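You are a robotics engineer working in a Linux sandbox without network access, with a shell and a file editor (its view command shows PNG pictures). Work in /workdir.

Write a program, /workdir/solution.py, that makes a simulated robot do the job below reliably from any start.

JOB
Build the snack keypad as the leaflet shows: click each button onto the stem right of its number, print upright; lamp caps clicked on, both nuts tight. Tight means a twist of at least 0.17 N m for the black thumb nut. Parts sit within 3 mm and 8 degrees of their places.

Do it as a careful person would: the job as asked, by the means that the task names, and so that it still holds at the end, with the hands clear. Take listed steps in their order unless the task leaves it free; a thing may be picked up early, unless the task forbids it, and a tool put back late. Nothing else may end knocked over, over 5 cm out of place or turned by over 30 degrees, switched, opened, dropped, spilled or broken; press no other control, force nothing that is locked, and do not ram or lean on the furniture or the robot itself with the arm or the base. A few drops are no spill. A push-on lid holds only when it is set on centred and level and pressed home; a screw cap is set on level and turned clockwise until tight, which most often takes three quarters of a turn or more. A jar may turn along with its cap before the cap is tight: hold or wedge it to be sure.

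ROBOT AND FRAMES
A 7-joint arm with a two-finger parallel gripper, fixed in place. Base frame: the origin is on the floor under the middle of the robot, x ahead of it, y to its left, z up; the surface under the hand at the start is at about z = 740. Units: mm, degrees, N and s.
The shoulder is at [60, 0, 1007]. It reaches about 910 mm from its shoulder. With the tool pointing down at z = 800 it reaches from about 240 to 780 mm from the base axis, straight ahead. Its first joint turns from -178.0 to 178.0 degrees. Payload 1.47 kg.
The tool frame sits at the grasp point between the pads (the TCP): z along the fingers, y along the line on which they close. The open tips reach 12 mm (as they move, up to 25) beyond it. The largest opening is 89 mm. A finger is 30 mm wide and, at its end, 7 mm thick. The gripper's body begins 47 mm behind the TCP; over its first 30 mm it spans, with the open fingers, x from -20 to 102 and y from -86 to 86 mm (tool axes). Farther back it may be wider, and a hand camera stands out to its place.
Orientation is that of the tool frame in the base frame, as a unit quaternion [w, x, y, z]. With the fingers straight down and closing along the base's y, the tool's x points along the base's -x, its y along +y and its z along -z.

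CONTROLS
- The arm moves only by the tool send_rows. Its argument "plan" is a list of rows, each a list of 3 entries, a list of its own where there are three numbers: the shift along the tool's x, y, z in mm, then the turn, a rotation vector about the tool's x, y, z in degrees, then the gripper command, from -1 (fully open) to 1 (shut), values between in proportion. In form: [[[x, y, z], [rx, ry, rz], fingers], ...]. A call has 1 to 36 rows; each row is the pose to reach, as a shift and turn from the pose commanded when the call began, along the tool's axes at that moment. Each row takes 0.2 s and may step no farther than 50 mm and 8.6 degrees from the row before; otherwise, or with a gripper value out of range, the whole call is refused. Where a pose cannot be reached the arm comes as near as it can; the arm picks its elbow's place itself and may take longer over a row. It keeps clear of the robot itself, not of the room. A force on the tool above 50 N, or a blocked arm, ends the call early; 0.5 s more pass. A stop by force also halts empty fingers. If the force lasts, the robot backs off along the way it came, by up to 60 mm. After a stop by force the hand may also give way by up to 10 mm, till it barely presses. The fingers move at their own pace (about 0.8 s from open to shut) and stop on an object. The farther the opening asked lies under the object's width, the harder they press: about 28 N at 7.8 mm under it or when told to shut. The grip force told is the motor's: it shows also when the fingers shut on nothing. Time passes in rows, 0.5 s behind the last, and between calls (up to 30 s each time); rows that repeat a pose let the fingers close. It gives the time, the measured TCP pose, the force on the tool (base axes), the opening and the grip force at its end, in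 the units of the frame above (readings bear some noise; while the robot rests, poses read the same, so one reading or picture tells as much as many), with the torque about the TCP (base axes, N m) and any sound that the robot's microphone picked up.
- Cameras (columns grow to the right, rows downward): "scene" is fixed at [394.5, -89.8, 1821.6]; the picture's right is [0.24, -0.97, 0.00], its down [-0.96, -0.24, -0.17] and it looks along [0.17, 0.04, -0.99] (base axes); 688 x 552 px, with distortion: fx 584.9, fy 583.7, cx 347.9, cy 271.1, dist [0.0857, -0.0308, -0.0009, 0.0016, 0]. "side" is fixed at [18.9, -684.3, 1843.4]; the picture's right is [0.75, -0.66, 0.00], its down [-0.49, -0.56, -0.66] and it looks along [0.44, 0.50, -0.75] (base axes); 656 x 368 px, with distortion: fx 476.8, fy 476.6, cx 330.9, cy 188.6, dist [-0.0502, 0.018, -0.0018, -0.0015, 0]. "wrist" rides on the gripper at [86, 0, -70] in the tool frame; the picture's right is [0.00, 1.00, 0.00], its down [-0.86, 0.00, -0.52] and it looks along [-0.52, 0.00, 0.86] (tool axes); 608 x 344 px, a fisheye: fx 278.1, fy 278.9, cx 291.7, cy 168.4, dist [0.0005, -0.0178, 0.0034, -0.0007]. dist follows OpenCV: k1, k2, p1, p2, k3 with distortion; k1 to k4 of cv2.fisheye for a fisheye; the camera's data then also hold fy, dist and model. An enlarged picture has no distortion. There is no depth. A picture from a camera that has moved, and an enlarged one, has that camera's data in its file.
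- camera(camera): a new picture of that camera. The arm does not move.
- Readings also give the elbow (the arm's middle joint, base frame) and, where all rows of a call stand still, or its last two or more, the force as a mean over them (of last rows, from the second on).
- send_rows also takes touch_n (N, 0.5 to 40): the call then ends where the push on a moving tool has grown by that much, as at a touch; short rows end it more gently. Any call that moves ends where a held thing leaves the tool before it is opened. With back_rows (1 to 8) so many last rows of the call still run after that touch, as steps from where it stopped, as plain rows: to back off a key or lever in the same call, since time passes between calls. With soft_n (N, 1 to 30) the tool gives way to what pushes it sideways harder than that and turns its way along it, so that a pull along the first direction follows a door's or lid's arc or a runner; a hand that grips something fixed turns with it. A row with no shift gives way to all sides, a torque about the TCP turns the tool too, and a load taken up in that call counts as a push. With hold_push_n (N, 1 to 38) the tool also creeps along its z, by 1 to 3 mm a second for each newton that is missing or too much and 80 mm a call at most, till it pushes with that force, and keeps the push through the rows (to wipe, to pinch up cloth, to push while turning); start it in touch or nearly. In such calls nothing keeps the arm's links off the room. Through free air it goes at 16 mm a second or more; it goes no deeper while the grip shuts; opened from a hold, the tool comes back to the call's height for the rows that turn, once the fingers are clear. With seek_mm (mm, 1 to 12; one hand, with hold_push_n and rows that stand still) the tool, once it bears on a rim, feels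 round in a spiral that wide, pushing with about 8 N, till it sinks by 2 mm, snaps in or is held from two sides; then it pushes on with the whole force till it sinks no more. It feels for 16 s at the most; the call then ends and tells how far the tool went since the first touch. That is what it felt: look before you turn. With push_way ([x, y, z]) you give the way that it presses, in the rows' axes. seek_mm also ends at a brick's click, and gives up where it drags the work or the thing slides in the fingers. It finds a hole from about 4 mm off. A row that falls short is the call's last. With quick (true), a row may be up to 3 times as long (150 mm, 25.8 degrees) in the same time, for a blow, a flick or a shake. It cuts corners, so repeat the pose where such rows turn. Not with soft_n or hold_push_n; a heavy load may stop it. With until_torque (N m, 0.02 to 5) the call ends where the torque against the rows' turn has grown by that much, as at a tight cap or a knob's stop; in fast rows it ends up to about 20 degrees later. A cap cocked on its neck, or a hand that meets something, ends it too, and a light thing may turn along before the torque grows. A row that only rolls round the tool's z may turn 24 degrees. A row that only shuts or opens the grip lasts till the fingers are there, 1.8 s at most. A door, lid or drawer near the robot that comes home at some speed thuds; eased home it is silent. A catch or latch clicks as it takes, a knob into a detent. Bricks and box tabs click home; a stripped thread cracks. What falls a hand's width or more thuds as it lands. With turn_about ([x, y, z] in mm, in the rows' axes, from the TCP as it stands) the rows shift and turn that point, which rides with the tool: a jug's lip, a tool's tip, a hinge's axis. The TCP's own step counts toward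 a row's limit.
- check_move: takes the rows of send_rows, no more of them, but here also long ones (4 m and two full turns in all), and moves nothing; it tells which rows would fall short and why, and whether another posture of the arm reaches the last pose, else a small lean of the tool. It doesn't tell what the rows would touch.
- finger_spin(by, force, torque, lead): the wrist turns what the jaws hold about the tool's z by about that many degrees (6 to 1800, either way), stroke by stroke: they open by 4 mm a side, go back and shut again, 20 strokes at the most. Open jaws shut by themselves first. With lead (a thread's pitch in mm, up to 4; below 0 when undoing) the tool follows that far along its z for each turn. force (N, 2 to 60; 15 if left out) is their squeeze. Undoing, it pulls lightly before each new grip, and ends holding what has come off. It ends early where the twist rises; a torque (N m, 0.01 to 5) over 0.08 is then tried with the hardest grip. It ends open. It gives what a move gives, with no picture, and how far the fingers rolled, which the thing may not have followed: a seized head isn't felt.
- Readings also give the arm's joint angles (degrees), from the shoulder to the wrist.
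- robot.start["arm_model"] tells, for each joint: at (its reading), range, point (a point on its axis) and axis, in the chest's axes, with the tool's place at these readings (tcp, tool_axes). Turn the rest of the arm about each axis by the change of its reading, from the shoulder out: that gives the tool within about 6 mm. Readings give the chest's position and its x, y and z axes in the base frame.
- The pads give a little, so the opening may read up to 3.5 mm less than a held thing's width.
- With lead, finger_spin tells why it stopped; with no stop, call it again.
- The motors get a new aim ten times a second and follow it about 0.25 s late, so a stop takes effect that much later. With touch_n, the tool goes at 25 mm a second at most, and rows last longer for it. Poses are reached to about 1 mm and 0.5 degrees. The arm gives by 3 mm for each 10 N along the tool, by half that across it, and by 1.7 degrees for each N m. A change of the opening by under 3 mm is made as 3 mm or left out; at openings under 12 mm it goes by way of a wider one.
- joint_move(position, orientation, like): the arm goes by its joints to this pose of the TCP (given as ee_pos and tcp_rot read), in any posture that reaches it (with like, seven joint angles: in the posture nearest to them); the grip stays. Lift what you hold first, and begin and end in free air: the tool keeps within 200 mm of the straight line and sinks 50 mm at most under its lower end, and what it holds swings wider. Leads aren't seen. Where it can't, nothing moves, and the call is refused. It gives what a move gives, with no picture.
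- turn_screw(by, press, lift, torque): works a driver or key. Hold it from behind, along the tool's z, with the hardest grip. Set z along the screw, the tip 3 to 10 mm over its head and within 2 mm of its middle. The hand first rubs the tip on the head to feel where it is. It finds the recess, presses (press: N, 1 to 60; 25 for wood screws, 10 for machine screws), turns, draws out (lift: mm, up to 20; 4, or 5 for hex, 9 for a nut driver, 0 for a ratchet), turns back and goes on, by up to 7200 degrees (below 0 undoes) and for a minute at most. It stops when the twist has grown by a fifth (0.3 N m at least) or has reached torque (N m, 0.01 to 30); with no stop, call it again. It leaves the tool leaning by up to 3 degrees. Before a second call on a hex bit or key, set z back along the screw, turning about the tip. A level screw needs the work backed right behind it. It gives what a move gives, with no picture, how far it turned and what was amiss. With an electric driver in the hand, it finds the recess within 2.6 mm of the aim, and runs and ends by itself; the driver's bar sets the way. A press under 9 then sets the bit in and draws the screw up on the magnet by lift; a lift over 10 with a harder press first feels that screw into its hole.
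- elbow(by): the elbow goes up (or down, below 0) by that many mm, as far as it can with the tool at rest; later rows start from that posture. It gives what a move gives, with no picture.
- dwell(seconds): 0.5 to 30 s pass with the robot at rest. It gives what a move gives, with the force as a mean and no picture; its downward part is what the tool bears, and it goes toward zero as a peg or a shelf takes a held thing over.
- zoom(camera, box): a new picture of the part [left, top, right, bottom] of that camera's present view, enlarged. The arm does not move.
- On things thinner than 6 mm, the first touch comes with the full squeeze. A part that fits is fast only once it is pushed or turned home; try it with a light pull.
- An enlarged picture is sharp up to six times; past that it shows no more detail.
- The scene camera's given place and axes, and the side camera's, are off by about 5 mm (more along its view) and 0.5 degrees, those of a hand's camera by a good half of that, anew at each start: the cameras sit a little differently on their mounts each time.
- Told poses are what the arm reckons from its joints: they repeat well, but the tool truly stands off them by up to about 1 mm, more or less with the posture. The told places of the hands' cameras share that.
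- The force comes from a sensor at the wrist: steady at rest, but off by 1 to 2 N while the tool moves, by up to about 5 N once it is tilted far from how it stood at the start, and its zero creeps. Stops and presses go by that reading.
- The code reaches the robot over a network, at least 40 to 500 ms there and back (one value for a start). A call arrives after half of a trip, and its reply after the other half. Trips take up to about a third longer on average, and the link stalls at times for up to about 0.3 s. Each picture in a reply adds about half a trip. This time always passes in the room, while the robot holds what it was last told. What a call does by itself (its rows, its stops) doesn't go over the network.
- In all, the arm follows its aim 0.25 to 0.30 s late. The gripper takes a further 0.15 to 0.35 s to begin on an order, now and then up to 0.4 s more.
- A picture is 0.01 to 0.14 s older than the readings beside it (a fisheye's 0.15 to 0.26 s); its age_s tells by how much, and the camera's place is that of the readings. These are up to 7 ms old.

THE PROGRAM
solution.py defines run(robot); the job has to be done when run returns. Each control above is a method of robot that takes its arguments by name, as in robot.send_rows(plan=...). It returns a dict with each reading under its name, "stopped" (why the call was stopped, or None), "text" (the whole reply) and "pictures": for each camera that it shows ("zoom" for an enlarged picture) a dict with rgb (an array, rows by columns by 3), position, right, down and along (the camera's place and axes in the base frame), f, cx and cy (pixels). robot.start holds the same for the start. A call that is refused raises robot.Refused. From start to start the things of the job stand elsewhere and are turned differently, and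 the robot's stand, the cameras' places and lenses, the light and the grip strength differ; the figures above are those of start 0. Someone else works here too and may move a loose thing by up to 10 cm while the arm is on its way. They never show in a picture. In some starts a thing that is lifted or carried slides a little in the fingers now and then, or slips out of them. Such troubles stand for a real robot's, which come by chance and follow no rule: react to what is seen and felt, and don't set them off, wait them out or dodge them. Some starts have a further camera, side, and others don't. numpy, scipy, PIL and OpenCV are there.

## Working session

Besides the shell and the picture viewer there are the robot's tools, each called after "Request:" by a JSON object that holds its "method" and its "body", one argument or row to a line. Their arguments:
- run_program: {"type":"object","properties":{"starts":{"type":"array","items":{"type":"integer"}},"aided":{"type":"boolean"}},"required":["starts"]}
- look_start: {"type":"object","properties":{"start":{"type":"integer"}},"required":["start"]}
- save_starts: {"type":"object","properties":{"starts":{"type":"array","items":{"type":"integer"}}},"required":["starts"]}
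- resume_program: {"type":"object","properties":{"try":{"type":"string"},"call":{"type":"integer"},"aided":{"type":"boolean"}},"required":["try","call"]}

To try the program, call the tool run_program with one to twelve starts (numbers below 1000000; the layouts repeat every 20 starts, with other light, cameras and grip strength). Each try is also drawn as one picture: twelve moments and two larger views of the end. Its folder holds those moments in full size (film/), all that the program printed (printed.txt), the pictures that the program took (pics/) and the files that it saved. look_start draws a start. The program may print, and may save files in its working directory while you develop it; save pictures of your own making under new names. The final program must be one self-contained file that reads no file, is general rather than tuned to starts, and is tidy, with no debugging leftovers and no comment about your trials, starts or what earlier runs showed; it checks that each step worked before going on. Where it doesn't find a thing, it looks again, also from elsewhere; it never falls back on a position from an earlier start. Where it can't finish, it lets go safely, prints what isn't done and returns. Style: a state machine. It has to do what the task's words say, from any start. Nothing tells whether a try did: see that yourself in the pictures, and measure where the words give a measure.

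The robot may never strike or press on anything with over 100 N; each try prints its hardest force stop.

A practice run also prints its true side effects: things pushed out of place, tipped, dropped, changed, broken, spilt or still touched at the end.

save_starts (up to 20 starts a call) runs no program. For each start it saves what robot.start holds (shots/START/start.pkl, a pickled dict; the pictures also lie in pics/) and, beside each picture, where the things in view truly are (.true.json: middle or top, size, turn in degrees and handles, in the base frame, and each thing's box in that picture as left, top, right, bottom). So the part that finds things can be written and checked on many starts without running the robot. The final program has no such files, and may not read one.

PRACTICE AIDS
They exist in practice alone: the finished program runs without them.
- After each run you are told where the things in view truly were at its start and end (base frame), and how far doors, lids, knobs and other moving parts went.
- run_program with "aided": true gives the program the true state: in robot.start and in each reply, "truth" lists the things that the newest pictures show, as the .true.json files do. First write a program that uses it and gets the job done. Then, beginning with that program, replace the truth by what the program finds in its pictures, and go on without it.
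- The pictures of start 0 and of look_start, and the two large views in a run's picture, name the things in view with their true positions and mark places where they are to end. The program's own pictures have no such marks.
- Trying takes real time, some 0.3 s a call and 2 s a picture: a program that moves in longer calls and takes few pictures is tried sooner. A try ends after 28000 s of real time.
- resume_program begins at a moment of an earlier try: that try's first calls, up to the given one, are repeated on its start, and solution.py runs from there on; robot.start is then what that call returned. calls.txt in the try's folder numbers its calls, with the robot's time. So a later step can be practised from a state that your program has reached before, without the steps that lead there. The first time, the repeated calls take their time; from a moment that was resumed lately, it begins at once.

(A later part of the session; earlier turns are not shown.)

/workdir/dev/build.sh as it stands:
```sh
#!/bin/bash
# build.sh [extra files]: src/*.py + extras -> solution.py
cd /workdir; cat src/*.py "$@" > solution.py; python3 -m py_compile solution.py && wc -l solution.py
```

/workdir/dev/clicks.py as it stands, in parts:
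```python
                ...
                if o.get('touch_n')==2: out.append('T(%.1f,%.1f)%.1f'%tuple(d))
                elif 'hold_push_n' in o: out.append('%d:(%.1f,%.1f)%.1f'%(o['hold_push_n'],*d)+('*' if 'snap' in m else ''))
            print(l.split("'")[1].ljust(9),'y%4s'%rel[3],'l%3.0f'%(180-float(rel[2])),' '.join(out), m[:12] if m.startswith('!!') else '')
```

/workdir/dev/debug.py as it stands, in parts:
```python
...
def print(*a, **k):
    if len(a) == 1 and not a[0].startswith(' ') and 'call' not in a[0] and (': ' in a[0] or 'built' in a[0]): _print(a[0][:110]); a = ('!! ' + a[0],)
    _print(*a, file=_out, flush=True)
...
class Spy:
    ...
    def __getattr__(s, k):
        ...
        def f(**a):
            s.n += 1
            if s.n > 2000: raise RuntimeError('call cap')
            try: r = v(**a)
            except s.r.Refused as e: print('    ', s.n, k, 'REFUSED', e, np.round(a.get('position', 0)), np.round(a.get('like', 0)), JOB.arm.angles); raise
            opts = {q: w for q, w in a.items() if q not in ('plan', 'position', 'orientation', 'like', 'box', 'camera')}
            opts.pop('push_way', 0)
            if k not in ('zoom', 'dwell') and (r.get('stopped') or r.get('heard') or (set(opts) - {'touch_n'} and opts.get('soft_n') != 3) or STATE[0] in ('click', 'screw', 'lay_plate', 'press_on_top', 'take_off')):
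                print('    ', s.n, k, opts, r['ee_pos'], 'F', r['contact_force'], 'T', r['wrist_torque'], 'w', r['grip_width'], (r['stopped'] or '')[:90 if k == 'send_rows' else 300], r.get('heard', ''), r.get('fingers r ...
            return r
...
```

Request:
{"method": "run_program", "body": {
  "starts": [314,306,339]
}}

```text
start 314: the program ran to its end; ended at 1582 s after 756 calls; force stops 0; side effects: none; picture: runs/033_start314/film.png
truly, at the start (base frame, mm): face plate middle [655.0, 315.0, 772.0], turned -90.0 degrees; number button middle [629.0, -194.0, 757.0], turned -115.0 degrees; number button middle [666.0, -309.0, 757.0], turned 22.0 degrees; number button middle [520.0, -195.0, 757.0], turned -93.0 degrees; number button middle [522.0, -304.0, 757.0], turned -105.0 degrees; number button middle [519.0, -251.0, 757.0], turned -99.0 degrees; number button middle [609.0, -134.0, 757.0], turned -11.0 degrees; number button middle [576.0, -246.0, 757.0], turned -99.0 degrees; number button middle [580.0, -289.0, 757.0], turned 147.0 degrees; number button middle [521.0, -142.0, 757.0], turned -80.0 degrees; number button middle [630.0, -251.0, 757.0], turned -93.0 degrees; number button middle [578.0, -199.0, 757.0], turned -75.0 degrees; number button middle [738.0, -93.0, 757.0], turned 91.0 degrees; cancel button middle [504.0, 233.0, 757.0], turned -38.0 degrees; red lamp cap middle [496.0, 310.0, 755.0], turned -69.0 degrees; green lamp cap middle [444.0, 216.0, 747.0], turned 123.0 degrees
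truly, at the end (base frame, mm): face plate middle [610.0, 31.0, 789.0], turned -90.0 degrees; number button middle [630.0, 87.0, 784.0], turned -91.0 degrees; number button middle [630.0, 49.0, 784.0], turned -90.0 degrees; number button middle [630.0, 11.0, 784.0], turned -89.0 degrees; number button middle [629.0, -27.0, 784.0], turned -91.0 degrees; number button middle [594.0, 87.0, 784.0], turned -91.0 degrees; number button middle [594.0, 49.0, 784.0], turned -91.0 degrees; number button middle [594.0, 11.0, 784.0], turned -90.0 degrees; number button middle [593.0, -27.0, 784.0], turned -89.0 degrees; number button middle [558.0, 87.0, 784.0], turned -89.0 degrees; number button middle [558.0, 49.0, 784.0], turned -90.0 degrees; number button middle [558.0, 11.0, 784.0], turned -90.0 degrees; number button middle [557.0, -27.0, 784.0], turned -89.0 degrees; cancel button middle [664.0, -27.0, 784.0], turned -90.0 degrees; red lamp cap middle [665.0, 96.0, 784.0], turned -80.0 degrees; green lamp cap middle [665.0, 66.0, 784.0], turned -45.0 degrees
7: it did not go down to its seat
7: a move was stopped: stopped in row 5: the held thing left the tool; the commanded pose is now the measured 
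7: the fingers closed to 0.0 mm instead of 22 mm
8: it did not go down to its seat
The keypad is built.
END [] calls 756 cpu 70 t 1581.9

start 306: the program ran to its end; ended at 1393 s after 718 calls; force stops 0; side effects: none; picture: runs/033_start306/film.png
truly, at the start (base frame, mm): face plate middle [705.0, 315.0, 772.0], turned -90.0 degrees; number button middle [679.0, -194.0, 757.0], turned -115.0 degrees; number button middle [735.0, -362.0, 757.0], turned 17.0 degrees; number button middle [570.0, -195.0, 757.0], turned -93.0 degrees; number button middle [560.0, -359.0, 757.0], turned -4.0 degrees; number button middle [569.0, -251.0, 757.0], turned -99.0 degrees; number button middle [634.0, -119.0, 757.0], turned -59.0 degrees; number button middle [626.0, -246.0, 757.0], turned -99.0 degrees; number button middle [658.0, -333.0, 757.0], turned 85.0 degrees; number button middle [574.0, -132.0, 757.0], turned 34.0 degrees; number button middle [751.0, -233.0, 757.0], turned -31.0 degrees; number button middle [628.0, -199.0, 757.0], turned -75.0 degrees; number button middle [683.0, -142.0, 757.0], turned -103.0 degrees; cancel button middle [488.0, 244.0, 749.0], turned 162.0 degrees; red lamp cap middle [423.0, 97.0, 747.0], turned -114.0 degrees; green lamp cap middle [504.0, 311.0, 747.0], turned 121.0 degrees
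truly, at the end (base frame, mm): face plate middle [660.0, 31.0, 789.0], turned -90.0 degrees; number button middle [680.0, 87.0, 784.0], turned -91.0 degrees; number button middle [680.0, 49.0, 784.0], turned -90.0 degrees; number button middle [680.0, 11.0, 784.0], turned -89.0 degrees; number button middle [680.0, -27.0, 784.0], turned -90.0 degrees; number button middle [644.0, 87.0, 784.0], turned -91.0 degrees; number button middle [644.0, 49.0, 784.0], turned -90.0 degrees; number button middle [644.0, 11.0, 784.0], turned -91.0 degrees; number button middle [644.0, -27.0, 784.0], turned -90.0 degrees; number button middle [608.0, 87.0, 784.0], turned -90.0 degrees; number button middle [608.0, 49.0, 784.0], turned -90.0 degrees; number button middle [608.0, 11.0, 784.0], turned -90.0 degrees; number button middle [608.0, -27.0, 784.0], turned -90.0 degrees; cancel button middle [715.0, -27.0, 784.0], turned -90.0 degrees; red lamp cap middle [715.0, 96.0, 784.0], turned -110.0 degrees; green lamp cap middle [715.0, 66.0, 784.0], turned 138.0 degrees
The keypad is built.
END [] calls 718 cpu 66 t 1393.4

start 339: the program ran to its end; ended at 1848 s after 773 calls; force stops 0; side effects: none; picture: runs/033_start339/film.png
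truly, at the start (base frame, mm): face plate middle [705.0, 315.0, 772.0], turned -90.0 degrees; number button middle [679.0, -194.0, 757.0], turned -115.0 degrees; number button middle [731.0, -351.0, 757.0], turned -122.0 degrees; number button middle [570.0, -195.0, 757.0], turned -93.0 degrees; number button middle [529.0, -338.0, 757.0], turned -32.0 degrees; number button middle [569.0, -251.0, 757.0], turned -99.0 degrees; number button middle [627.0, -132.0, 757.0], turned 97.0 degrees; number button middle [660.0, -255.0, 757.0], turned -143.0 degrees; number button middle [628.0, -300.0, 757.0], turned -108.0 degrees; number button middle [404.0, -65.0, 749.0], turned 126.0 degrees; number button middle [740.0, -245.0, 757.0], turned -51.0 degrees; number button middle [628.0, -199.0, 757.0], turned -75.0 degrees; number button middle [683.0, -142.0, 757.0], turned -103.0 degrees; cancel button middle [553.0, 151.0, 757.0], turned 112.0 degrees; red lamp cap middle [418.0, 272.0, 747.0], turned -50.0 degrees; green lamp cap middle [560.0, 90.0, 755.0], turned 168.0 degrees
truly, at the end (base frame, mm): face plate middle [661.0, 31.0, 789.0], turned -90.0 degrees; number button middle [680.0, 87.0, 784.0], turned -91.0 degrees; number button middle [680.0, 49.0, 784.0], turned -90.0 degrees; number button middle [680.0, 11.0, 784.0], turned -89.0 degrees; number button middle [680.0, -27.0, 784.0], turned -90.0 degrees; number button middle [644.0, 87.0, 784.0], turned -91.0 degrees; number button middle [644.0, 49.0, 784.0], turned -90.0 degrees; number button middle [644.0, 11.0, 784.0], turned -90.0 degrees; number button middle [644.0, -27.0, 784.0], turned -89.0 degrees; number button middle [608.0, 87.0, 784.0], turned -90.0 degrees; number button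 middle [608.0, 49.0, 784.0], turned -90.0 degrees; number button middle [608.0, 11.0, 784.0], turned -91.0 degrees; number button middle [608.0, -27.0, 784.0], turned -90.0 degrees; cancel button middle [715.0, -27.0, 784.0], turned -90.0 degrees; red lamp cap middle [715.0, 96.0, 784.0], turned -112.0 degrees; green lamp cap middle [715.0, 66.0, 784.0], turned -78.0 degrees
green cap: the fingers met something on the way down
The keypad is built.
END [] calls 773 cpu 75 t 1848.0
```

```bash
cd /workdir; awk '/^pick \[\[.7.\]\]/{f=1} /^step_done \[\[.8.\]\]/{f=0} f' runs/033_start314/dbg.txt | sed "s/stopped in row/@/; s/: the force on the tool.*//; s/'hold_push_n'/hp/; s/'soft_n'/s/; s/send_rows//; s/'touch_n'/t/" | grep -v "^   parts\|^plan\|^examine\|^   seen" | cut -c1-135 | head -90
```

```text
pick [['7']] call 365 t=598
   held [-0.   0.  23.7] lean180.0 yaw-36 ax-9 w 21.6 q [-24.  28.  -2. 102.   1.  49.  19.]
align [['7']] call 374 t=614
   hold OK [-0.26  0.07 -0.  ] tip 0.4 m 0.73 dyaw 0.0
   post [ 0.13 -0.16 -0.  ] m 0.70
   release [593.5  10.6 808.5] lean180.0 yaw-36 ax-117 offset [-0.63 -0.52  0.15]
click [['7']] call 378 t=618
     379  {t: 4} [594.0, 11.2, 824.4] F [0.5, 0.1, -0.2] T [-0.02, 0.08, -0.01] w 21.6   
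     380  {t: 4} [594.1, 11.1, 820.8] F [-0.1, -0.1, -0.1] T [0.01, -0.01, 0.0] w 21.6   
     381  {t: 4} [593.7, 11.1, 817.8] F [0.0, -0.3, -0.2] T [0.04, 0.0, 0.0] w 21.6   
     382  {t: 2} [593.9, 11.2, 814.8] F [0.2, 0.0, -0.1] T [-0.01, 0.03, -0.01] w 21.6 @ 4
     383  {hp: 4, s: 1} [594.1, 11.4, 811.8] F [-0.8, 0.3, 4.3] T [-0.01, 0.02, 0.0] w 21.6   
     384  {hp: 4, s: 2} [594.1, 11.2, 811.8] F [-0.4, 0.2, 4.5] T [0.0, 0.04, 0.0] w 21.6   
     385  {hp: 4, s: 2} [593.8, 11.4, 811.9] F [0.3, -0.3, 3.2] T [-0.06, -0.01, 0.0] w 21.6   
!! 7: it did not go down to its seat
recover [['7']] call 385 t=637
align [['7']] call 386 t=640
   hold BAD [ 1.71 -1.52 -0.  ] tip 1.3 m 0.59 None
   release [593.5  10.6 808.5] lean180.0 yaw-36 ax-117 offset [-0.54  0.23  0.42]
set_down [['7']] call 389 t=642
     392  {} [525.1, -250.1, 826.5] F [0.2, -0.1, -0.3] T [0.01, 0.03, -0.01] w 0.0 @ 5: the held thing left the tool; the commanded po
!! 7: a move was stopped: @ 5: the held thing left the tool; the commanded pose is now the measured one
recover [['7']] call 392 t=648
search [['7']] call 394 t=652
   locate white button 7 [ 506.6 -251.2  759.6] lean90.0 yaw-5 ax-174 [0.93 0.86 0.89]
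   move white restage [ 490.8 -252.8  778.1] lean166.0 yaw-174 ax6 -> [ 519.6 -263.   780.4] lean118.0 yaw72 ax72 cpu 1.0
pick [['7']] call 410 t=674
   held [-11.7   0.   20.9] lean103.7 yaw179 ax-0 w 22.0 q [-34.  13.   2. 131.  18.  27. 127.]
set_down [['7']] call 418 t=692
     420 joint_move REFUSED it found no way there; nothing moved [ 521. -262.  856.] [ -66.   46.   22.   87.   36.   86. -133.] [-33.5
     429  {t: 1.5} [520.8, -262.5, 779.6] F [-0.1, 3.5, -0.2] T [-0.06, -0.01, -0.17] w 22.0 @ 5
   locate white button 7 [ 523.4 -252.   758.1] lean0.0 yaw-109 ax10 [0.91 0.9 ]
   move white fits [ 523.4 -252.   781.9] lean180.0 yaw-73 ax-170 -> [593.3  10.7 808.6] lean180.0 yaw36 ax-173 cpu 0.3
pick [['7']] call 441 t=740
!! 7: the fingers closed to 0.0 mm instead of 22 mm
recover [['7']] call 448 t=752
search [['7']] call 453 t=759
   locate white button 7 [ 511.4 -321.2  758.1] lean0.0 yaw-110 ax-19 [0.9  0.89]
   move white fits [ 511.4 -321.2  781.9] lean180.0 yaw-74 ax161 -> [593.3  10.7 808.6] lean180.0 yaw36 ax-173 cpu 0.3
pick [['7']] call 466 t=777
   held [-0.3  0.  23.1] lean179.5 yaw36 ax-37 w 21.6 q [-34.  25.  -2. 108.   1.  47.  38.]
align [['7']] call 474 t=792
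   hold OK [ 0.06 -0.08 -0.  ] tip 0.4 m 0.70 dyaw -0.0
   post [-0.04  0.15 -0.  ] m 0.65
   release [593.4  11.  807.9] lean179.5 yaw36 ax73 offset [-0.23  0.19  0.14]
click [['7']] call 478 t=798
     479  {t: 4} [594.0, 10.8, 824.0] F [0.3, 0.3, -0.2] T [-0.05, 0.05, 0.0] w 21.6   
     480  {t: 4} [593.2, 10.4, 820.0] F [0.3, 0.2, 0.1] T [-0.04, 0.04, 0.0] w 21.6   
     481  {t: 4} [594.3, 10.7, 817.0] F [0.3, 0.2, -0.1] T [-0.04, 0.05, 0.0] w 21.6   
     482  {t: 2} [593.6, 10.7, 809.2] F [0.0, 0.1, 0.4] T [-0.03, 0.04, 0.0] w 21.6 @ 6
     483  {hp: 14, s: 1.75} [593.4, 10.7, 807.9] F [-2.0, -0.4, 13.4] T [-0.04, 0.09, -0.01] w 21.6  snap 
     484  {hp: 2, s: 1} [593.4, 10.6, 807.9] F [-0.7, 1.2, 4.4] T [-0.19, 0.01, -0.02] w 21.6   
     485  {} [593.4, 10.7, 807.9] F [0.0, 0.3, 0.0] T [-0.05, 0.0, 0.0] w 26.4   
     486  {} [592.5, 10.3, 850.1] F [0.0, 0.4, -0.2] T [-0.07, 0.0, -0.01] w 26.4   
verify [['7']] call 486 t=814
   fit verify button [ 0.03 -0.11  0.09] [-0.21  0.29  0.  ] score 0.64 agree 0.96
   REPORT [ 0.03 -0.11  1.09] 7 yaw 0.5
step_done [['7']] call 487 t=814
   move white fits [ 579.1 -288.6  781.9] lean180.0 yaw-87 ax154 -> [593.3 -27.1 808.6] lean180.0 yaw36 ax-173 cpu 0.2
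pick [['8']] call 487 t=814
   held [-0.4 -0.  24. ] lean179.9 yaw36 ax-134 w 21.6 q [-27.  33.  -2.  96.   2.  52.  57.]
align [['8']] call 495 t=829
   hold OK [ 0.08 -0.22 -0.  ] tip 0.3 m 0.72 dyaw 1.0
   post [-0.17 -0.16  0.  ] m 0.65
   release [593.5 -26.9 808.8] lean179.9 yaw35 ax168 offset [-0.52  0.16  0.34]
click [['8']] call 499 t=835
     500  {t: 4} [594.3, -26.9, 824.5] F [0.0, 0.1, -0.1] T [-0.03, 0.0, 0.0] w 21.6   
     501  {t: 4} [593.6, -26.9, 821.1] F [0.4, 0.2, 0.2] T [-0.03, 0.07, 0.0] w 21.6   
     502  {t: 4} [594.2, -27.3, 817.6] F [0.0, 0.4, -0.3] T [-0.07, 0.01, 0.0] w 21.6   
     503  {t: 2} [594.0, -27.1, 812.4] F [-0.2, 0.3, 0.8] T [-0.06, 0.01, 0.0] w 21.6 @ 5
     504  {hp: 4, s: 1} [594.0, -27.1, 812.2] F [-0.7, 0.7, 4.9] T [-0.06, 0.03, -0.01] w 21.6   
     505  {hp: 4, s: 2} [593.9, -27.3, 812.3] F [0.2, 0.8, 3.2] T [-0.08, 0.04, 0.0] w 21.6   
     506  {hp: 4, s: 2} [593.9, -27.3, 812.3] F [0.4, 0.6, 3.4] T [-0.05, 0.02, -0.01] w 21.6   
!! 8: it did not go down to its seat
recover [['8']] call 506 t=854
align [['8']] call 507 t=857
   hold BAD [ 2.09  0.98 -0.  ] tip 1.2 m 0.59 None
   release [593.5 -26.9 808.8] lean179.9 yaw35 ax168 offset [-0.5   0.27  0.11]
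set_down [['8']] call 510 t=859
     516  {t: 1.5} [565.0, -289.9, 784.8] F [0.2, 0.2, 0.3] T [-0.04, 0.04, 0.0] w 21.6 @ 3
   locate white button 8 [ 564.1 -290.   758.1] lean0.0 yaw-64 ax-39 [0.91 0.91]
   move white fits [ 564.1 -290.   781.9] lean180.0 yaw-28 ax141 -> [593.1 -27.3 808.6] lean180.0 yaw36 ax-173 cpu 0.3
pick [['8']] call 525 t=881
   held [-0.  -0.  24.3] lean179.8 yaw36 ax-104 w 21.6 q [-29.  30.  -1. 100.   1.  50.  -3.]
align [['8']] call 533 t=896
   hold OK [-0.14 -0.26 -0.  ] tip 0.3 m 0.72 dyaw -1.5
   post [-0.47 -0.03  0.  ] m 0.65
   release [592.9 -27.1 809.1] lean179.8 yaw38 ax141 offset [-0.54 -0.08  0.35]
click [['8']] call 537 t=900
     538  {t: 4} [593.8, -26.6, 825.1] F [0.0, 0.3, 0.1] T [-0.06, 0.0, 0.0] w 21.6   
```

```bash
cd /workdir && bash dev/build.sh && cp solution.py keep/solution_034.py; grep -n "open(\|pickle\|imwrite\|truth\|dbg\|debug\|TODO" solution.py; grep -n "print(" solution.py | grep -v "def \|read_print"; sed -n '/^class Job/,/# ---- helpers/p' solution.py
```

```text
1825 solution.py
1359:                print(f"{self.name}: too many tries to {state.__name__.replace('_', ' ')}")
1364:                print(f"{self.name}: {trouble}")
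1815:        print("Not done:", ", ".join(self.faults + self.left_to_do))
1820:        print("Not done: " + ", ".join(self.faults) if self.faults else "The keypad is built.")
class Job:
    """The state machine: each state does one step, checks it and gives the next state."""

    def __init__(self, robot):
        self.robot, self.arm = robot, Arm(robot)
        self.bench = self.planner = None
        self.calibrated = False
        self.side = 1 if self.arm.pose.at[1] < 0 else -1
        self.part = self.move = self.held = None
        self.fast = False  # whether the part last taken has clicked on or come tight
        self.faults = []
        self.visits = collections.Counter()

    @property
    def left_to_do(self):
        return STEPS[len(self.bench.fitted):] if self.bench else STEPS

    @property
    def name(self):
        return next(iter(self.left_to_do), "the end")

    @property
    def setbacks(self):
        return self.visits["recover"]

    def run(self):
        state = self.find_board
        while state:
            self.visits[state.__name__] += 1
            if self.visits[state.__name__] > MOST_VISITS.get(state.__name__, USUAL_MOST_VISITS):
                print(f"{self.name}: too many tries to {state.__name__.replace('_', ' ')}")
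                state = self.give_up
            try:
                state = state()
            except (Setback, self.robot.Refused) as trouble:
                print(f"{self.name}: {trouble}")
                state = self.recover

    # ---- helpers
```

Request:
{"method": "run_program", "body": {
  "starts": [400,401,402,403,404,405,406,407,408,409,410,411]
}}

```text
start 400: the program ran to its end; ended at 1661 s after 784 calls; force stops 0; side effects: none; picture: runs/034_start400/film.png
truly, at the start (base frame, mm): face plate middle [705.0, 265.0, 772.0], turned -90.0 degrees; number button middle [679.0, -244.0, 757.0], turned -115.0 degrees; number button middle [697.0, -396.0, 757.0], turned 30.0 degrees; number button middle [570.0, -245.0, 757.0], turned -93.0 degrees; number button middle [558.0, -354.0, 757.0], turned 104.0 degrees; number button middle [569.0, -301.0, 757.0], turned -99.0 degrees; number button middle [627.0, -195.0, 757.0], turned -75.0 degrees; number button middle [626.0, -296.0, 757.0], turned -99.0 degrees; number button middle [628.0, -350.0, 757.0], turned -108.0 degrees; number button middle [565.0, -166.0, 757.0], turned 176.0 degrees; number button middle [779.0, -280.0, 757.0], turned 161.0 degrees; number button middle [628.0, -249.0, 757.0], turned -75.0 degrees; number button middle [687.0, -171.0, 757.0], turned 170.0 degrees; cancel button middle [584.0, 122.0, 757.0], turned -117.0 degrees; red lamp cap middle [445.0, 62.0, 747.0], turned 100.0 degrees; green lamp cap middle [600.0, 169.0, 755.0], turned -106.0 degrees
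truly, at the end (base frame, mm): face plate middle [660.0, -20.0, 789.0], turned -90.0 degrees; number button middle [680.0, 37.0, 784.0], turned -91.0 degrees; number button middle [680.0, -1.0, 784.0], turned -90.0 degrees; number button middle [680.0, -39.0, 784.0], turned -90.0 degrees; number button middle [680.0, -77.0, 784.0], turned -90.0 degrees; number button middle [644.0, 37.0, 784.0], turned -90.0 degrees; number button middle [644.0, -1.0, 784.0], turned -91.0 degrees; number button middle [644.0, -39.0, 784.0], turned -90.0 degrees; number button middle [644.0, -77.0, 784.0], turned -91.0 degrees; number button middle [608.0, 37.0, 784.0], turned -91.0 degrees; number button middle [608.0, -1.0, 784.0], turned -90.0 degrees; number button middle [608.0, -39.0, 784.0], turned -90.0 degrees; number button middle [608.0, -77.0, 784.0], turned -90.0 degrees; cancel button middle [715.0, -77.0, 784.0], turned -87.0 degrees; red lamp cap middle [715.0, 46.0, 784.0], turned -107.0 degrees; green lamp cap middle [715.0, 16.0, 784.0], turned 150.0 degrees
5: it slipped out of the fingers
The keypad is built.

start 401: the program ran to its end; ended at 1678 s after 782 calls; force stops 0; side effects: none; picture: runs/034_start401/film.png
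truly, at the start (base frame, mm): face plate middle [755.0, 315.0, 772.0], turned -90.0 degrees; number button middle [729.0, -194.0, 757.0], turned -115.0 degrees; number button middle [763.0, -294.0, 757.0], turned 83.0 degrees; number button middle [620.0, -195.0, 757.0], turned -93.0 degrees; number button middle [622.0, -304.0, 757.0], turned -105.0 degrees; number button middle [551.0, -241.0, 751.0], turned 85.0 degrees; number button middle [681.0, -113.0, 757.0], turned 156.0 degrees; number button middle [676.0, -246.0, 757.0], turned -99.0 degrees; number button middle [678.0, -300.0, 757.0], turned -108.0 degrees; number button middle [593.0, -71.0, 757.0], turned 69.0 degrees; number button middle [730.0, -251.0, 757.0], turned -93.0 degrees; number button middle [678.0, -199.0, 757.0], turned -75.0 degrees; number button middle [761.0, -113.0, 757.0], turned 175.0 degrees; cancel button middle [587.0, 293.0, 757.0], turned -125.0 degrees; red lamp cap middle [587.0, 205.0, 755.0], turned 32.0 degrees; green lamp cap middle [611.0, 105.0, 755.0], turned -145.0 degrees
truly, at the end (base frame, mm): face plate middle [710.0, 30.0, 789.0], turned -89.0 degrees; number button middle [728.0, 88.0, 784.0], turned -91.0 degrees; number button middle [729.0, 50.0, 784.0], turned -89.0 degrees; number button middle [729.0, 12.0, 784.0], turned -89.0 degrees; number button middle [730.0, -26.0, 784.0], turned -91.0 degrees; number button middle [692.0, 88.0, 784.0], turned -92.0 degrees; number button middle [693.0, 50.0, 784.0], turned -90.0 degrees; number button middle [693.0, 12.0, 784.0], turned -90.0 degrees; number button middle [694.0, -26.0, 784.0], turned -89.0 degrees; number button middle [656.0, 87.0, 784.0], turned -90.0 degrees; number button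 middle [657.0, 49.0, 784.0], turned -91.0 degrees; number button middle [657.0, 11.0, 784.0], turned -90.0 degrees; number button middle [658.0, -27.0, 784.0], turned -90.0 degrees; cancel button middle [765.0, -25.0, 784.0], turned -91.0 degrees; red lamp cap middle [763.0, 98.0, 784.0], turned 58.0 degrees; green lamp cap middle [764.0, 68.0, 784.0], turned 38.0 degrees
7: it slipped out of the fingers
right nut: its post is not seen in its place
right nut: its post is not seen in its place
Not done: red cap (clicked on, but not straight)

start 402: the program ran to its end; ended at 1490 s after 744 calls; force stops 0; side effects: none; picture: runs/034_start402/film.png
truly, at the start (base frame, mm): face plate middle [655.0, 265.0, 772.0], turned -90.0 degrees; number button middle [629.0, -244.0, 757.0], turned -115.0 degrees; number button middle [700.0, -349.0, 757.0], turned -110.0 degrees; number button middle [520.0, -245.0, 757.0], turned -93.0 degrees; number button middle [522.0, -354.0, 757.0], turned -105.0 degrees; number button middle [496.0, -291.0, 757.0], turned 79.0 degrees; number button middle [577.0, -195.0, 757.0], turned -75.0 degrees; number button middle [576.0, -296.0, 757.0], turned -99.0 degrees; number button middle [573.0, -333.0, 757.0], turned 89.0 degrees; number button middle [483.0, -179.0, 757.0], turned 139.0 degrees; number button middle [630.0, -301.0, 757.0], turned -93.0 degrees; number button middle [578.0, -249.0, 757.0], turned -75.0 degrees; number button middle [633.0, -192.0, 757.0], turned -103.0 degrees; cancel button middle [367.0, 169.0, 749.0], turned -80.0 degrees; red lamp cap middle [365.0, 58.0, 747.0], turned 169.0 degrees; green lamp cap middle [444.0, 86.0, 747.0], turned -89.0 degrees
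truly, at the end (base frame, mm): face plate middle [610.0, -20.0, 789.0], turned -90.0 degrees; number button middle [630.0, 37.0, 784.0], turned -91.0 degrees; number button middle [630.0, -1.0, 784.0], turned -90.0 degrees; number button middle [630.0, -39.0, 784.0], turned -89.0 degrees; number button middle [630.0, -77.0, 784.0], turned -91.0 degrees; number button middle [594.0, 37.0, 784.0], turned -89.0 degrees; number button middle [594.0, -1.0, 784.0], turned -91.0 degrees; number button middle [594.0, -39.0, 784.0], turned -90.0 degrees; number button middle [594.0, -77.0, 784.0], turned -91.0 degrees; number button middle [558.0, 37.0, 784.0], turned -90.0 degrees; number button middle [558.0, -1.0, 784.0], turned -90.0 degrees; number button middle [558.0, -39.0, 784.0], turned -90.0 degrees; number button middle [558.0, -77.0, 784.0], turned -89.0 degrees; cancel button middle [665.0, -77.0, 784.0], turned -89.0 degrees; red lamp cap middle [665.0, 46.0, 784.0], turned -89.0 degrees; green lamp cap middle [665.0, 16.0, 784.0], turned -19.0 degrees
The keypad is built.

start 403: the program ran to its end; ended at 1940 s after 1196 calls; force stops 0; side effects: none; picture: runs/034_start403/film.png
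truly, at the start (base frame, mm): face plate middle [655.0, 115.0, 772.0], turned -90.0 degrees; number button middle [629.0, -394.0, 757.0], turned -115.0 degrees; number button middle [685.0, -501.0, 757.0], turned 92.0 degrees; number button middle [453.0, -405.0, 751.0], turned 88.0 degrees; number button middle [453.0, -490.0, 749.0], turned 7.0 degrees; number button middle [519.0, -451.0, 757.0], turned -99.0 degrees; number button middle [577.0, -345.0, 757.0], turned -75.0 degrees; number button middle [576.0, -446.0, 757.0], turned -99.0 degrees; number button middle [578.0, -500.0, 757.0], turned -108.0 degrees; number button middle [503.0, -315.0, 757.0], turned -145.0 degrees; number button middle [630.0, -451.0, 757.0], turned -93.0 degrees; number button middle [578.0, -399.0, 757.0], turned -75.0 degrees; number button middle [630.0, -325.0, 757.0], turned -28.0 degrees; cancel button middle [485.0, 36.0, 757.0], turned 10.0 degrees; red lamp cap middle [532.0, -22.0, 755.0], turned 121.0 degrees; green lamp cap middle [535.0, 35.0, 755.0], turned 74.0 degrees
truly, at the end (base frame, mm): face plate middle [655.0, 115.0, 772.0], turned -90.0 degrees; number button middle [630.0, -113.0, 784.0], turned -90.0 degrees; number button middle [630.0, -151.0, 784.0], turned -90.0 degrees; number button middle [630.0, -189.0, 784.0], turned -89.0 degrees; number button middle [630.0, -227.0, 784.0], turned -90.0 degrees; number button middle [594.0, -113.0, 784.0], turned -90.0 degrees; number button middle [594.0, -151.0, 784.0], turned -90.0 degrees; number button middle [594.0, -189.0, 784.0], turned -90.0 degrees; number button middle [594.0, -227.0, 784.0], turned -88.0 degrees; number button middle [558.0, -113.0, 784.0], turned -91.0 degrees; number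 button middle [558.0, -151.0, 784.0], turned -90.0 degrees; number button middle [558.0, -189.0, 784.0], turned -90.0 degrees; number button middle [667.0, -351.0, 757.0], turned 24.0 degrees; cancel button middle [665.0, -227.0, 784.0], turned -91.0 degrees; red lamp cap middle [665.0, -104.0, 784.0], turned 125.0 degrees; green lamp cap middle [665.0, -134.0, 784.0], turned -3.0 degrees
red cap: a part is no longer where it was
12: too many tries to plan
Not done: 12, plate, left nut, right nut

start 404: the program ran to its end; ended at 1541 s after 688 calls; force stops 0; side effects: none; picture: runs/034_start404/film.png
truly, at the start (base frame, mm): face plate middle [655.0, 215.0, 772.0], turned -90.0 degrees; number button middle [629.0, -294.0, 757.0], turned -115.0 degrees; number button middle [660.0, -422.0, 757.0], turned 92.0 degrees; number button middle [520.0, -295.0, 757.0], turned -93.0 degrees; number button middle [522.0, -404.0, 757.0], turned -105.0 degrees; number button middle [519.0, -351.0, 757.0], turned -99.0 degrees; number button middle [577.0, -245.0, 757.0], turned -75.0 degrees; number button middle [576.0, -346.0, 757.0], turned -99.0 degrees; number button middle [578.0, -400.0, 757.0], turned -108.0 degrees; number button middle [440.0, -177.0, 749.0], turned -170.0 degrees; number button middle [630.0, -351.0, 757.0], turned -93.0 degrees; number button middle [578.0, -299.0, 757.0], turned -75.0 degrees; number button middle [633.0, -242.0, 757.0], turned -103.0 degrees; cancel button middle [454.0, 93.0, 751.0], turned -92.0 degrees; red lamp cap middle [553.0, 173.0, 755.0], turned 143.0 degrees; green lamp cap middle [557.0, 205.0, 755.0], turned -5.0 degrees
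truly, at the end (base frame, mm): face plate middle [610.0, -69.0, 789.0], turned -90.0 degrees; number button middle [630.0, -13.0, 784.0], turned -91.0 degrees; number button middle [630.0, -51.0, 784.0], turned -89.0 degrees; number button middle [630.0, -89.0, 784.0], turned -88.0 degrees; number button middle [630.0, -127.0, 784.0], turned -91.0 degrees; number button middle [594.0, -13.0, 784.0], turned -91.0 degrees; number button middle [594.0, -51.0, 784.0], turned -91.0 degrees; number button middle [594.0, -89.0, 784.0], turned -90.0 degrees; number button middle [594.0, -127.0, 784.0], turned -89.0 degrees; number button middle [558.0, -13.0, 784.0], turned -91.0 degrees; number button middle [558.0, -51.0, 784.0], turned -90.0 degrees; number button middle [558.0, -89.0, 784.0], turned -90.0 degrees; number button middle [558.0, -127.0, 784.0], turned -89.0 degrees; cancel button middle [665.0, -127.0, 784.0], turned -89.0 degrees; red lamp cap middle [665.0, -4.0, 784.0], turned -102.0 degrees; green lamp cap middle [665.0, -34.0, 784.0], turned 29.0 degrees
The keypad is built.

start 405: the program ran to its end; ended at 1530 s after 727 calls; force stops 0; side effects: none; picture: runs/034_start405/film.png
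truly, at the start (base frame, mm): face plate middle [655.0, 215.0, 772.0], turned -90.0 degrees; number button middle [629.0, -294.0, 757.0], turned -115.0 degrees; number button middle [628.0, -445.0, 757.0], turned -84.0 degrees; number button middle [464.0, -286.0, 753.0], turned 23.0 degrees; number button middle [359.0, -392.0, 749.0], turned 43.0 degrees; number button middle [452.0, -363.0, 751.0], turned -86.0 degrees; number button middle [577.0, -245.0, 757.0], turned -75.0 degrees; number button middle [576.0, -346.0, 757.0], turned -99.0 degrees; number button middle [578.0, -400.0, 757.0], turned -108.0 degrees; number button middle [377.0, -144.0, 749.0], turned 23.0 degrees; number button middle [625.0, -362.0, 757.0], turned 138.0 degrees; number button middle [578.0, -299.0, 757.0], turned -75.0 degrees; number button middle [660.0, -249.0, 757.0], turned 14.0 degrees; cancel button middle [528.0, 82.0, 757.0], turned 28.0 degrees; red lamp cap middle [412.0, 44.0, 747.0], turned 178.0 degrees; green lamp cap middle [404.0, 119.0, 747.0], turned -136.0 degrees
truly, at the end (base frame, mm): face plate middle [610.0, -70.0, 789.0], turned -90.0 degrees; number button middle [630.0, -13.0, 784.0], turned -91.0 degrees; number button middle [630.0, -51.0, 784.0], turned -91.0 degrees; number button middle [630.0, -89.0, 784.0], turned -89.0 degrees; number button middle [630.0, -127.0, 784.0], turned -90.0 degrees; number button middle [594.0, -13.0, 784.0], turned -90.0 degrees; number button middle [594.0, -51.0, 784.0], turned -91.0 degrees; number button middle [594.0, -89.0, 784.0], turned -91.0 degrees; number button middle [594.0, -127.0, 784.0], turned -89.0 degrees; number button middle [558.0, -13.0, 784.0], turned -90.0 degrees; number button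 middle [558.0, -51.0, 784.0], turned -90.0 degrees; number button middle [558.0, -89.0, 784.0], turned -90.0 degrees; number button middle [558.0, -127.0, 784.0], turned -90.0 degrees; cancel button middle [665.0, -127.0, 784.0], turned -88.0 degrees; red lamp cap middle [665.0, -4.0, 784.0], turned 106.0 degrees; green lamp cap middle [665.0, -34.0, 784.0], turned 17.0 degrees
The keypad is built.

start 406: the program ran to its end; ended at 1508 s after 716 calls; force stops 0; side effects: none; picture: runs/034_start406/film.png
truly, at the start (base frame, mm): face plate middle [705.0, 315.0, 772.0], turned -90.0 degrees; number button middle [679.0, -194.0, 757.0], turned -115.0 degrees; number button middle [735.0, -362.0, 757.0], turned 17.0 degrees; number button middle [570.0, -195.0, 757.0], turned -93.0 degrees; number button middle [560.0, -359.0, 757.0], turned -4.0 degrees; number button middle [569.0, -251.0, 757.0], turned -99.0 degrees; number button middle [634.0, -119.0, 757.0], turned -59.0 degrees; number button middle [626.0, -246.0, 757.0], turned -99.0 degrees; number button middle [658.0, -333.0, 757.0], turned 85.0 degrees; number button middle [574.0, -132.0, 757.0], turned 34.0 degrees; number button middle [751.0, -233.0, 757.0], turned -31.0 degrees; number button middle [628.0, -199.0, 757.0], turned -75.0 degrees; number button middle [683.0, -142.0, 757.0], turned -103.0 degrees; cancel button middle [488.0, 244.0, 749.0], turned 162.0 degrees; red lamp cap middle [423.0, 97.0, 747.0], turned -114.0 degrees; green lamp cap middle [504.0, 311.0, 747.0], turned 121.0 degrees
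truly, at the end (base frame, mm): face plate middle [661.0, 31.0, 789.0], turned -90.0 degrees; number button middle [681.0, 87.0, 784.0], turned -91.0 degrees; number button middle [681.0, 49.0, 784.0], turned -89.0 degrees; number button middle [680.0, 11.0, 784.0], turned -89.0 degrees; number button middle [680.0, -27.0, 784.0], turned -90.0 degrees; number button middle [645.0, 87.0, 784.0], turned -91.0 degrees; number button middle [645.0, 49.0, 784.0], turned -90.0 degrees; number button middle [644.0, 11.0, 784.0], turned -91.0 degrees; number button middle [644.0, -27.0, 784.0], turned -89.0 degrees; number button middle [609.0, 87.0, 784.0], turned -91.0 degrees; number button middle [609.0, 49.0, 784.0], turned -90.0 degrees; number button middle [608.0, 11.0, 784.0], turned -90.0 degrees; number button middle [608.0, -27.0, 784.0], turned -89.0 degrees; cancel button middle [715.0, -27.0, 784.0], turned -90.0 degrees; red lamp cap middle [716.0, 96.0, 784.0], turned -108.0 degrees; green lamp cap middle [716.0, 66.0, 784.0], turned 138.0 degrees
The keypad is built.

start 407: the program ran to its end; ended at 1575 s after 840 calls; force stops 0; side effects: none; picture: runs/034_start407/film.png
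truly, at the start (base frame, mm): face plate middle [655.0, 215.0, 772.0], turned -90.0 degrees; number button middle [648.0, -302.0, 757.0], turned 131.0 degrees; number button middle [632.0, -473.0, 757.0], turned 48.0 degrees; number button middle [454.0, -292.0, 751.0], turned 72.0 degrees; number button middle [358.0, -363.0, 749.0], turned -119.0 degrees; number button middle [519.0, -351.0, 757.0], turned -99.0 degrees; number button middle [577.0, -245.0, 757.0], turned -75.0 degrees; number button middle [576.0, -346.0, 757.0], turned -99.0 degrees; number button middle [611.0, -423.0, 757.0], turned -64.0 degrees; number button middle [449.0, -206.0, 751.0], turned -91.0 degrees; number button middle [630.0, -351.0, 757.0], turned -93.0 degrees; number button middle [578.0, -299.0, 757.0], turned -75.0 degrees; number button middle [684.0, -216.0, 757.0], turned -18.0 degrees; cancel button middle [490.0, 106.0, 757.0], turned -68.0 degrees; red lamp cap middle [488.0, 49.0, 755.0], turned 9.0 degrees; green lamp cap middle [441.0, 209.0, 747.0], turned 166.0 degrees
truly, at the end (base frame, mm): face plate middle [609.0, -69.0, 789.0], turned -90.0 degrees; number button middle [630.0, -13.0, 784.0], turned -90.0 degrees; number button middle [630.0, -51.0, 784.0], turned -90.0 degrees; number button middle [630.0, -89.0, 784.0], turned -91.0 degrees; number button middle [630.0, -127.0, 784.0], turned -91.0 degrees; number button middle [594.0, -13.0, 784.0], turned -91.0 degrees; number button middle [594.0, -51.0, 784.0], turned -90.0 degrees; number button middle [594.0, -89.0, 784.0], turned -90.0 degrees; number button middle [594.0, -127.0, 784.0], turned -90.0 degrees; number button middle [558.0, -13.0, 784.0], turned -91.0 degrees; number button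 middle [558.0, -51.0, 784.0], turned -91.0 degrees; number button middle [558.0, -89.0, 784.0], turned -90.0 degrees; number button middle [558.0, -127.0, 784.0], turned -90.0 degrees; cancel button middle [665.0, -127.0, 784.0], turned -89.0 degrees; red lamp cap middle [665.0, -4.0, 784.0], turned -79.0 degrees; green lamp cap middle [665.0, -34.0, 784.0], turned -142.0 degrees
red cap: the board is not seen
red cap: the board is not seen
right nut: a part is no longer where it was
The keypad is built.

start 408: the program ran to its end; ended at 1878 s after 978 calls; force stops 0; side effects: none; picture: runs/034_start408/film.png
truly, at the start (base frame, mm): face plate middle [655.0, 365.0, 772.0], turned -90.0 degrees; number button middle [631.0, -153.0, 757.0], turned 58.0 degrees; number button middle [651.0, -288.0, 757.0], turned -115.0 degrees; number button middle [520.0, -145.0, 757.0], turned -93.0 degrees; number button middle [430.0, -262.0, 749.0], turned -87.0 degrees; number button middle [488.0, -195.0, 757.0], turned 159.0 degrees; number button middle [577.0, -95.0, 757.0], turned -75.0 degrees; number button middle [576.0, -196.0, 757.0], turned -99.0 degrees; number button middle [580.0, -272.0, 757.0], turned -162.0 degrees; number button middle [511.0, -68.0, 757.0], turned 77.0 degrees; number button middle [657.0, -208.0, 757.0], turned 39.0 degrees; number button middle [578.0, -149.0, 757.0], turned -75.0 degrees; number button middle [706.0, -79.0, 757.0], turned 62.0 degrees; cancel button middle [544.0, 235.0, 757.0], turned 157.0 degrees; red lamp cap middle [458.0, 165.0, 747.0], turned -169.0 degrees; green lamp cap middle [555.0, 364.0, 755.0], turned 32.0 degrees
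truly, at the end (base frame, mm): face plate middle [609.0, 80.0, 789.0], turned -90.0 degrees; number button middle [630.0, 137.0, 784.0], turned -90.0 degrees; number button middle [630.0, 99.0, 784.0], turned -91.0 degrees; number button middle [630.0, 61.0, 784.0], turned -89.0 degrees; number button middle [630.0, 23.0, 784.0], turned -91.0 degrees; number button middle [594.0, 137.0, 784.0], turned -91.0 degrees; number button middle [594.0, 99.0, 784.0], turned -92.0 degrees; number button middle [594.0, 61.0, 784.0], turned -90.0 degrees; number button middle [594.0, 23.0, 784.0], turned -90.0 degrees; number button middle [558.0, 137.0, 784.0], turned -90.0 degrees; number button middle [558.0, 99.0, 784.0], turned -90.0 degrees; number button middle [558.0, 61.0, 784.0], turned -90.0 degrees; number button middle [558.0, 23.0, 784.0], turned -90.0 degrees; cancel button middle [665.0, 23.0, 784.0], turned -89.0 degrees; red lamp cap middle [665.0, 146.0, 784.0], turned -9.0 degrees; green lamp cap middle [665.0, 116.0, 784.0], turned 4.0 degrees
green cap: the fingers closed to 0.0 mm instead of 15.0 mm
green cap: it did not go down to its seat
The keypad is built.

start 409: the program ran to its end; ended at 1367 s after 703 calls; force stops 0; side effects: none; picture: runs/034_start409/film.png
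truly, at the start (base frame, mm): face plate middle [655.0, 215.0, 772.0], turned -90.0 degrees; number button middle [629.0, -294.0, 757.0], turned -115.0 degrees; number button middle [662.0, -402.0, 757.0], turned -44.0 degrees; number button middle [402.0, -176.0, 749.0], turned -104.0 degrees; number button middle [398.0, -381.0, 749.0], turned -134.0 degrees; number button middle [516.0, -327.0, 757.0], turned -7.0 degrees; number button middle [577.0, -245.0, 757.0], turned -75.0 degrees; number button middle [576.0, -346.0, 757.0], turned -99.0 degrees; number button middle [578.0, -400.0, 757.0], turned -108.0 degrees; number button middle [443.0, -180.0, 749.0], turned -84.0 degrees; number button middle [630.0, -351.0, 757.0], turned -93.0 degrees; number button middle [578.0, -299.0, 757.0], turned -75.0 degrees; number button middle [680.0, -233.0, 757.0], turned -24.0 degrees; cancel button middle [525.0, 100.0, 757.0], turned -99.0 degrees; red lamp cap middle [367.0, 144.0, 747.0], turned -159.0 degrees; green lamp cap middle [414.0, 229.0, 747.0], turned -143.0 degrees
truly, at the end (base frame, mm): face plate middle [609.0, -70.0, 789.0], turned -90.0 degrees; number button middle [629.0, -13.0, 784.0], turned -91.0 degrees; number button middle [629.0, -51.0, 784.0], turned -89.0 degrees; number button middle [629.0, -89.0, 784.0], turned -89.0 degrees; number button middle [629.0, -127.0, 784.0], turned -90.0 degrees; number button middle [593.0, -13.0, 784.0], turned -90.0 degrees; number button middle [593.0, -51.0, 784.0], turned -90.0 degrees; number button middle [593.0, -89.0, 784.0], turned -91.0 degrees; number button middle [593.0, -127.0, 784.0], turned -89.0 degrees; number button middle [557.0, -13.0, 784.0], turned -90.0 degrees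; number button middle [557.0, -51.0, 784.0], turned -90.0 degrees; number button middle [557.0, -89.0, 784.0], turned -90.0 degrees; number button middle [557.0, -127.0, 784.0], turned -90.0 degrees; cancel button middle [664.0, -127.0, 784.0], turned -89.0 degrees; red lamp cap middle [664.0, -4.0, 784.0], turned -93.0 degrees; green lamp cap middle [664.0, -34.0, 784.0], turned -134.0 degrees
The keypad is built.

start 410: the program ran to its end; ended at 1364 s after 671 calls; force stops 0; side effects: none; picture: runs/034_start410/film.png
truly, at the start (base frame, mm): face plate middle [655.0, 215.0, 772.0], turned -90.0 degrees; number button middle [630.0, -305.0, 757.0], turned -28.0 degrees; number button middle [610.0, -464.0, 757.0], turned -130.0 degrees; number button middle [392.0, -278.0, 749.0], turned 9.0 degrees; number button middle [423.0, -362.0, 749.0], turned -27.0 degrees; number button middle [519.0, -351.0, 757.0], turned -99.0 degrees; number button middle [577.0, -245.0, 757.0], turned -75.0 degrees; number button middle [576.0, -346.0, 757.0], turned -99.0 degrees; number button middle [578.0, -400.0, 757.0], turned -108.0 degrees; number button middle [421.0, -158.0, 749.0], turned 70.0 degrees; number button middle [630.0, -351.0, 757.0], turned -93.0 degrees; number button middle [578.0, -299.0, 757.0], turned -75.0 degrees; number button middle [633.0, -242.0, 757.0], turned -103.0 degrees; cancel button middle [525.0, 100.0, 757.0], turned -99.0 degrees; red lamp cap middle [494.0, 208.0, 755.0], turned -106.0 degrees; green lamp cap middle [482.0, 71.0, 755.0], turned -15.0 degrees
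truly, at the end (base frame, mm): face plate middle [609.0, -70.0, 789.0], turned -90.0 degrees; number button middle [629.0, -12.0, 784.0], turned -91.0 degrees; number button middle [629.0, -50.0, 784.0], turned -90.0 degrees; number button middle [629.0, -88.0, 784.0], turned -90.0 degrees; number button middle [630.0, -126.0, 784.0], turned -90.0 degrees; number button middle [593.0, -12.0, 784.0], turned -89.0 degrees; number button middle [593.0, -50.0, 784.0], turned -91.0 degrees; number button middle [593.0, -88.0, 784.0], turned -90.0 degrees; number button middle [594.0, -126.0, 784.0], turned -88.0 degrees; number button middle [557.0, -13.0, 784.0], turned -90.0 degrees; number button middle [557.0, -51.0, 784.0], turned -90.0 degrees; number button middle [557.0, -89.0, 784.0], turned -90.0 degrees; number button middle [558.0, -127.0, 784.0], turned -90.0 degrees; cancel button middle [665.0, -126.0, 784.0], turned -89.0 degrees; red lamp cap middle [664.0, -3.0, 784.0], turned 80.0 degrees; green lamp cap middle [664.0, -33.0, 784.0], turned -128.0 degrees
The keypad is built.

start 411: the program ran to its end; ended at 1410 s after 721 calls; force stops 0; side effects: none; picture: runs/034_start411/film.png
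truly, at the start (base frame, mm): face plate middle [705.0, 265.0, 772.0], turned -90.0 degrees; number button middle [679.0, -244.0, 757.0], turned -115.0 degrees; number button middle [675.0, -424.0, 757.0], turned 156.0 degrees; number button middle [570.0, -245.0, 757.0], turned -93.0 degrees; number button middle [559.0, -435.0, 757.0], turned 65.0 degrees; number button middle [569.0, -301.0, 757.0], turned -99.0 degrees; number button middle [627.0, -195.0, 757.0], turned -75.0 degrees; number button middle [626.0, -296.0, 757.0], turned -99.0 degrees; number button middle [628.0, -350.0, 757.0], turned -108.0 degrees; number button middle [436.0, -135.0, 749.0], turned 108.0 degrees; number button middle [680.0, -301.0, 757.0], turned -93.0 degrees; number button middle [628.0, -249.0, 757.0], turned -75.0 degrees; number button middle [683.0, -192.0, 757.0], turned -103.0 degrees; cancel button middle [436.0, 147.0, 749.0], turned 62.0 degrees; red lamp cap middle [586.0, 127.0, 755.0], turned -104.0 degrees; green lamp cap middle [544.0, 108.0, 755.0], turned -152.0 degrees
truly, at the end (base frame, mm): face plate middle [660.0, -20.0, 789.0], turned -90.0 degrees; number button middle [681.0, 37.0, 784.0], turned -91.0 degrees; number button middle [680.0, -1.0, 784.0], turned -90.0 degrees; number button middle [680.0, -39.0, 784.0], turned -90.0 degrees; number button middle [680.0, -77.0, 784.0], turned -91.0 degrees; number button middle [645.0, 37.0, 784.0], turned -90.0 degrees; number button middle [644.0, -1.0, 784.0], turned -92.0 degrees; number button middle [644.0, -39.0, 784.0], turned -91.0 degrees; number button middle [644.0, -77.0, 784.0], turned -89.0 degrees; number button middle [609.0, 37.0, 784.0], turned -91.0 degrees; number button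 middle [608.0, -1.0, 784.0], turned -91.0 degrees; number button middle [608.0, -39.0, 784.0], turned -90.0 degrees; number button middle [608.0, -77.0, 784.0], turned -90.0 degrees; cancel button middle [715.0, -77.0, 784.0], turned -90.0 degrees; red lamp cap middle [716.0, 46.0, 784.0], turned 80.0 degrees; green lamp cap middle [715.0, 16.0, 784.0], turned 156.0 degrees
The keypad is built.
```

```bash
cd /workdir; awk '{print $4}' runs/034_start403/calls.txt | tail -42 | tr '\n' ' '; python3 - <<'E'
import cv2,glob,numpy as np,re
fs=sorted(glob.glob('/workdir/runs/034_start403/pics/*_zoom.png'),key=lambda f:int(re.findall(r'/(\d+)_zoom',f)[0]))
print(len(fs))
sel=fs[-15:]
ims=[cv2.putText(cv2.resize(cv2.imread(f),(280,280)),f.split('/')[-1],(5,20),0,0.6,(0,0,255),2) for f in sel]
cv2.imwrite('/workdir/tmp/m.png',np.vstack([np.hstack(ims[i:i+5]) for i in range(0,15,5)]))
E
```

```text
send_rows zoom send_rows send_rows send_rows send_rows joint_move dwell zoom zoom joint_move dwell zoom send_rows joint_move dwell zoom zoom send_rows send_rows send_rows joint_move dwell send_rows zoom joint_move dwell send_rows zoom send_rows send_rows send_rows send_rows joint_move dwell zoom zoom joint_move dwell zoom send_rows send_rows 320
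```

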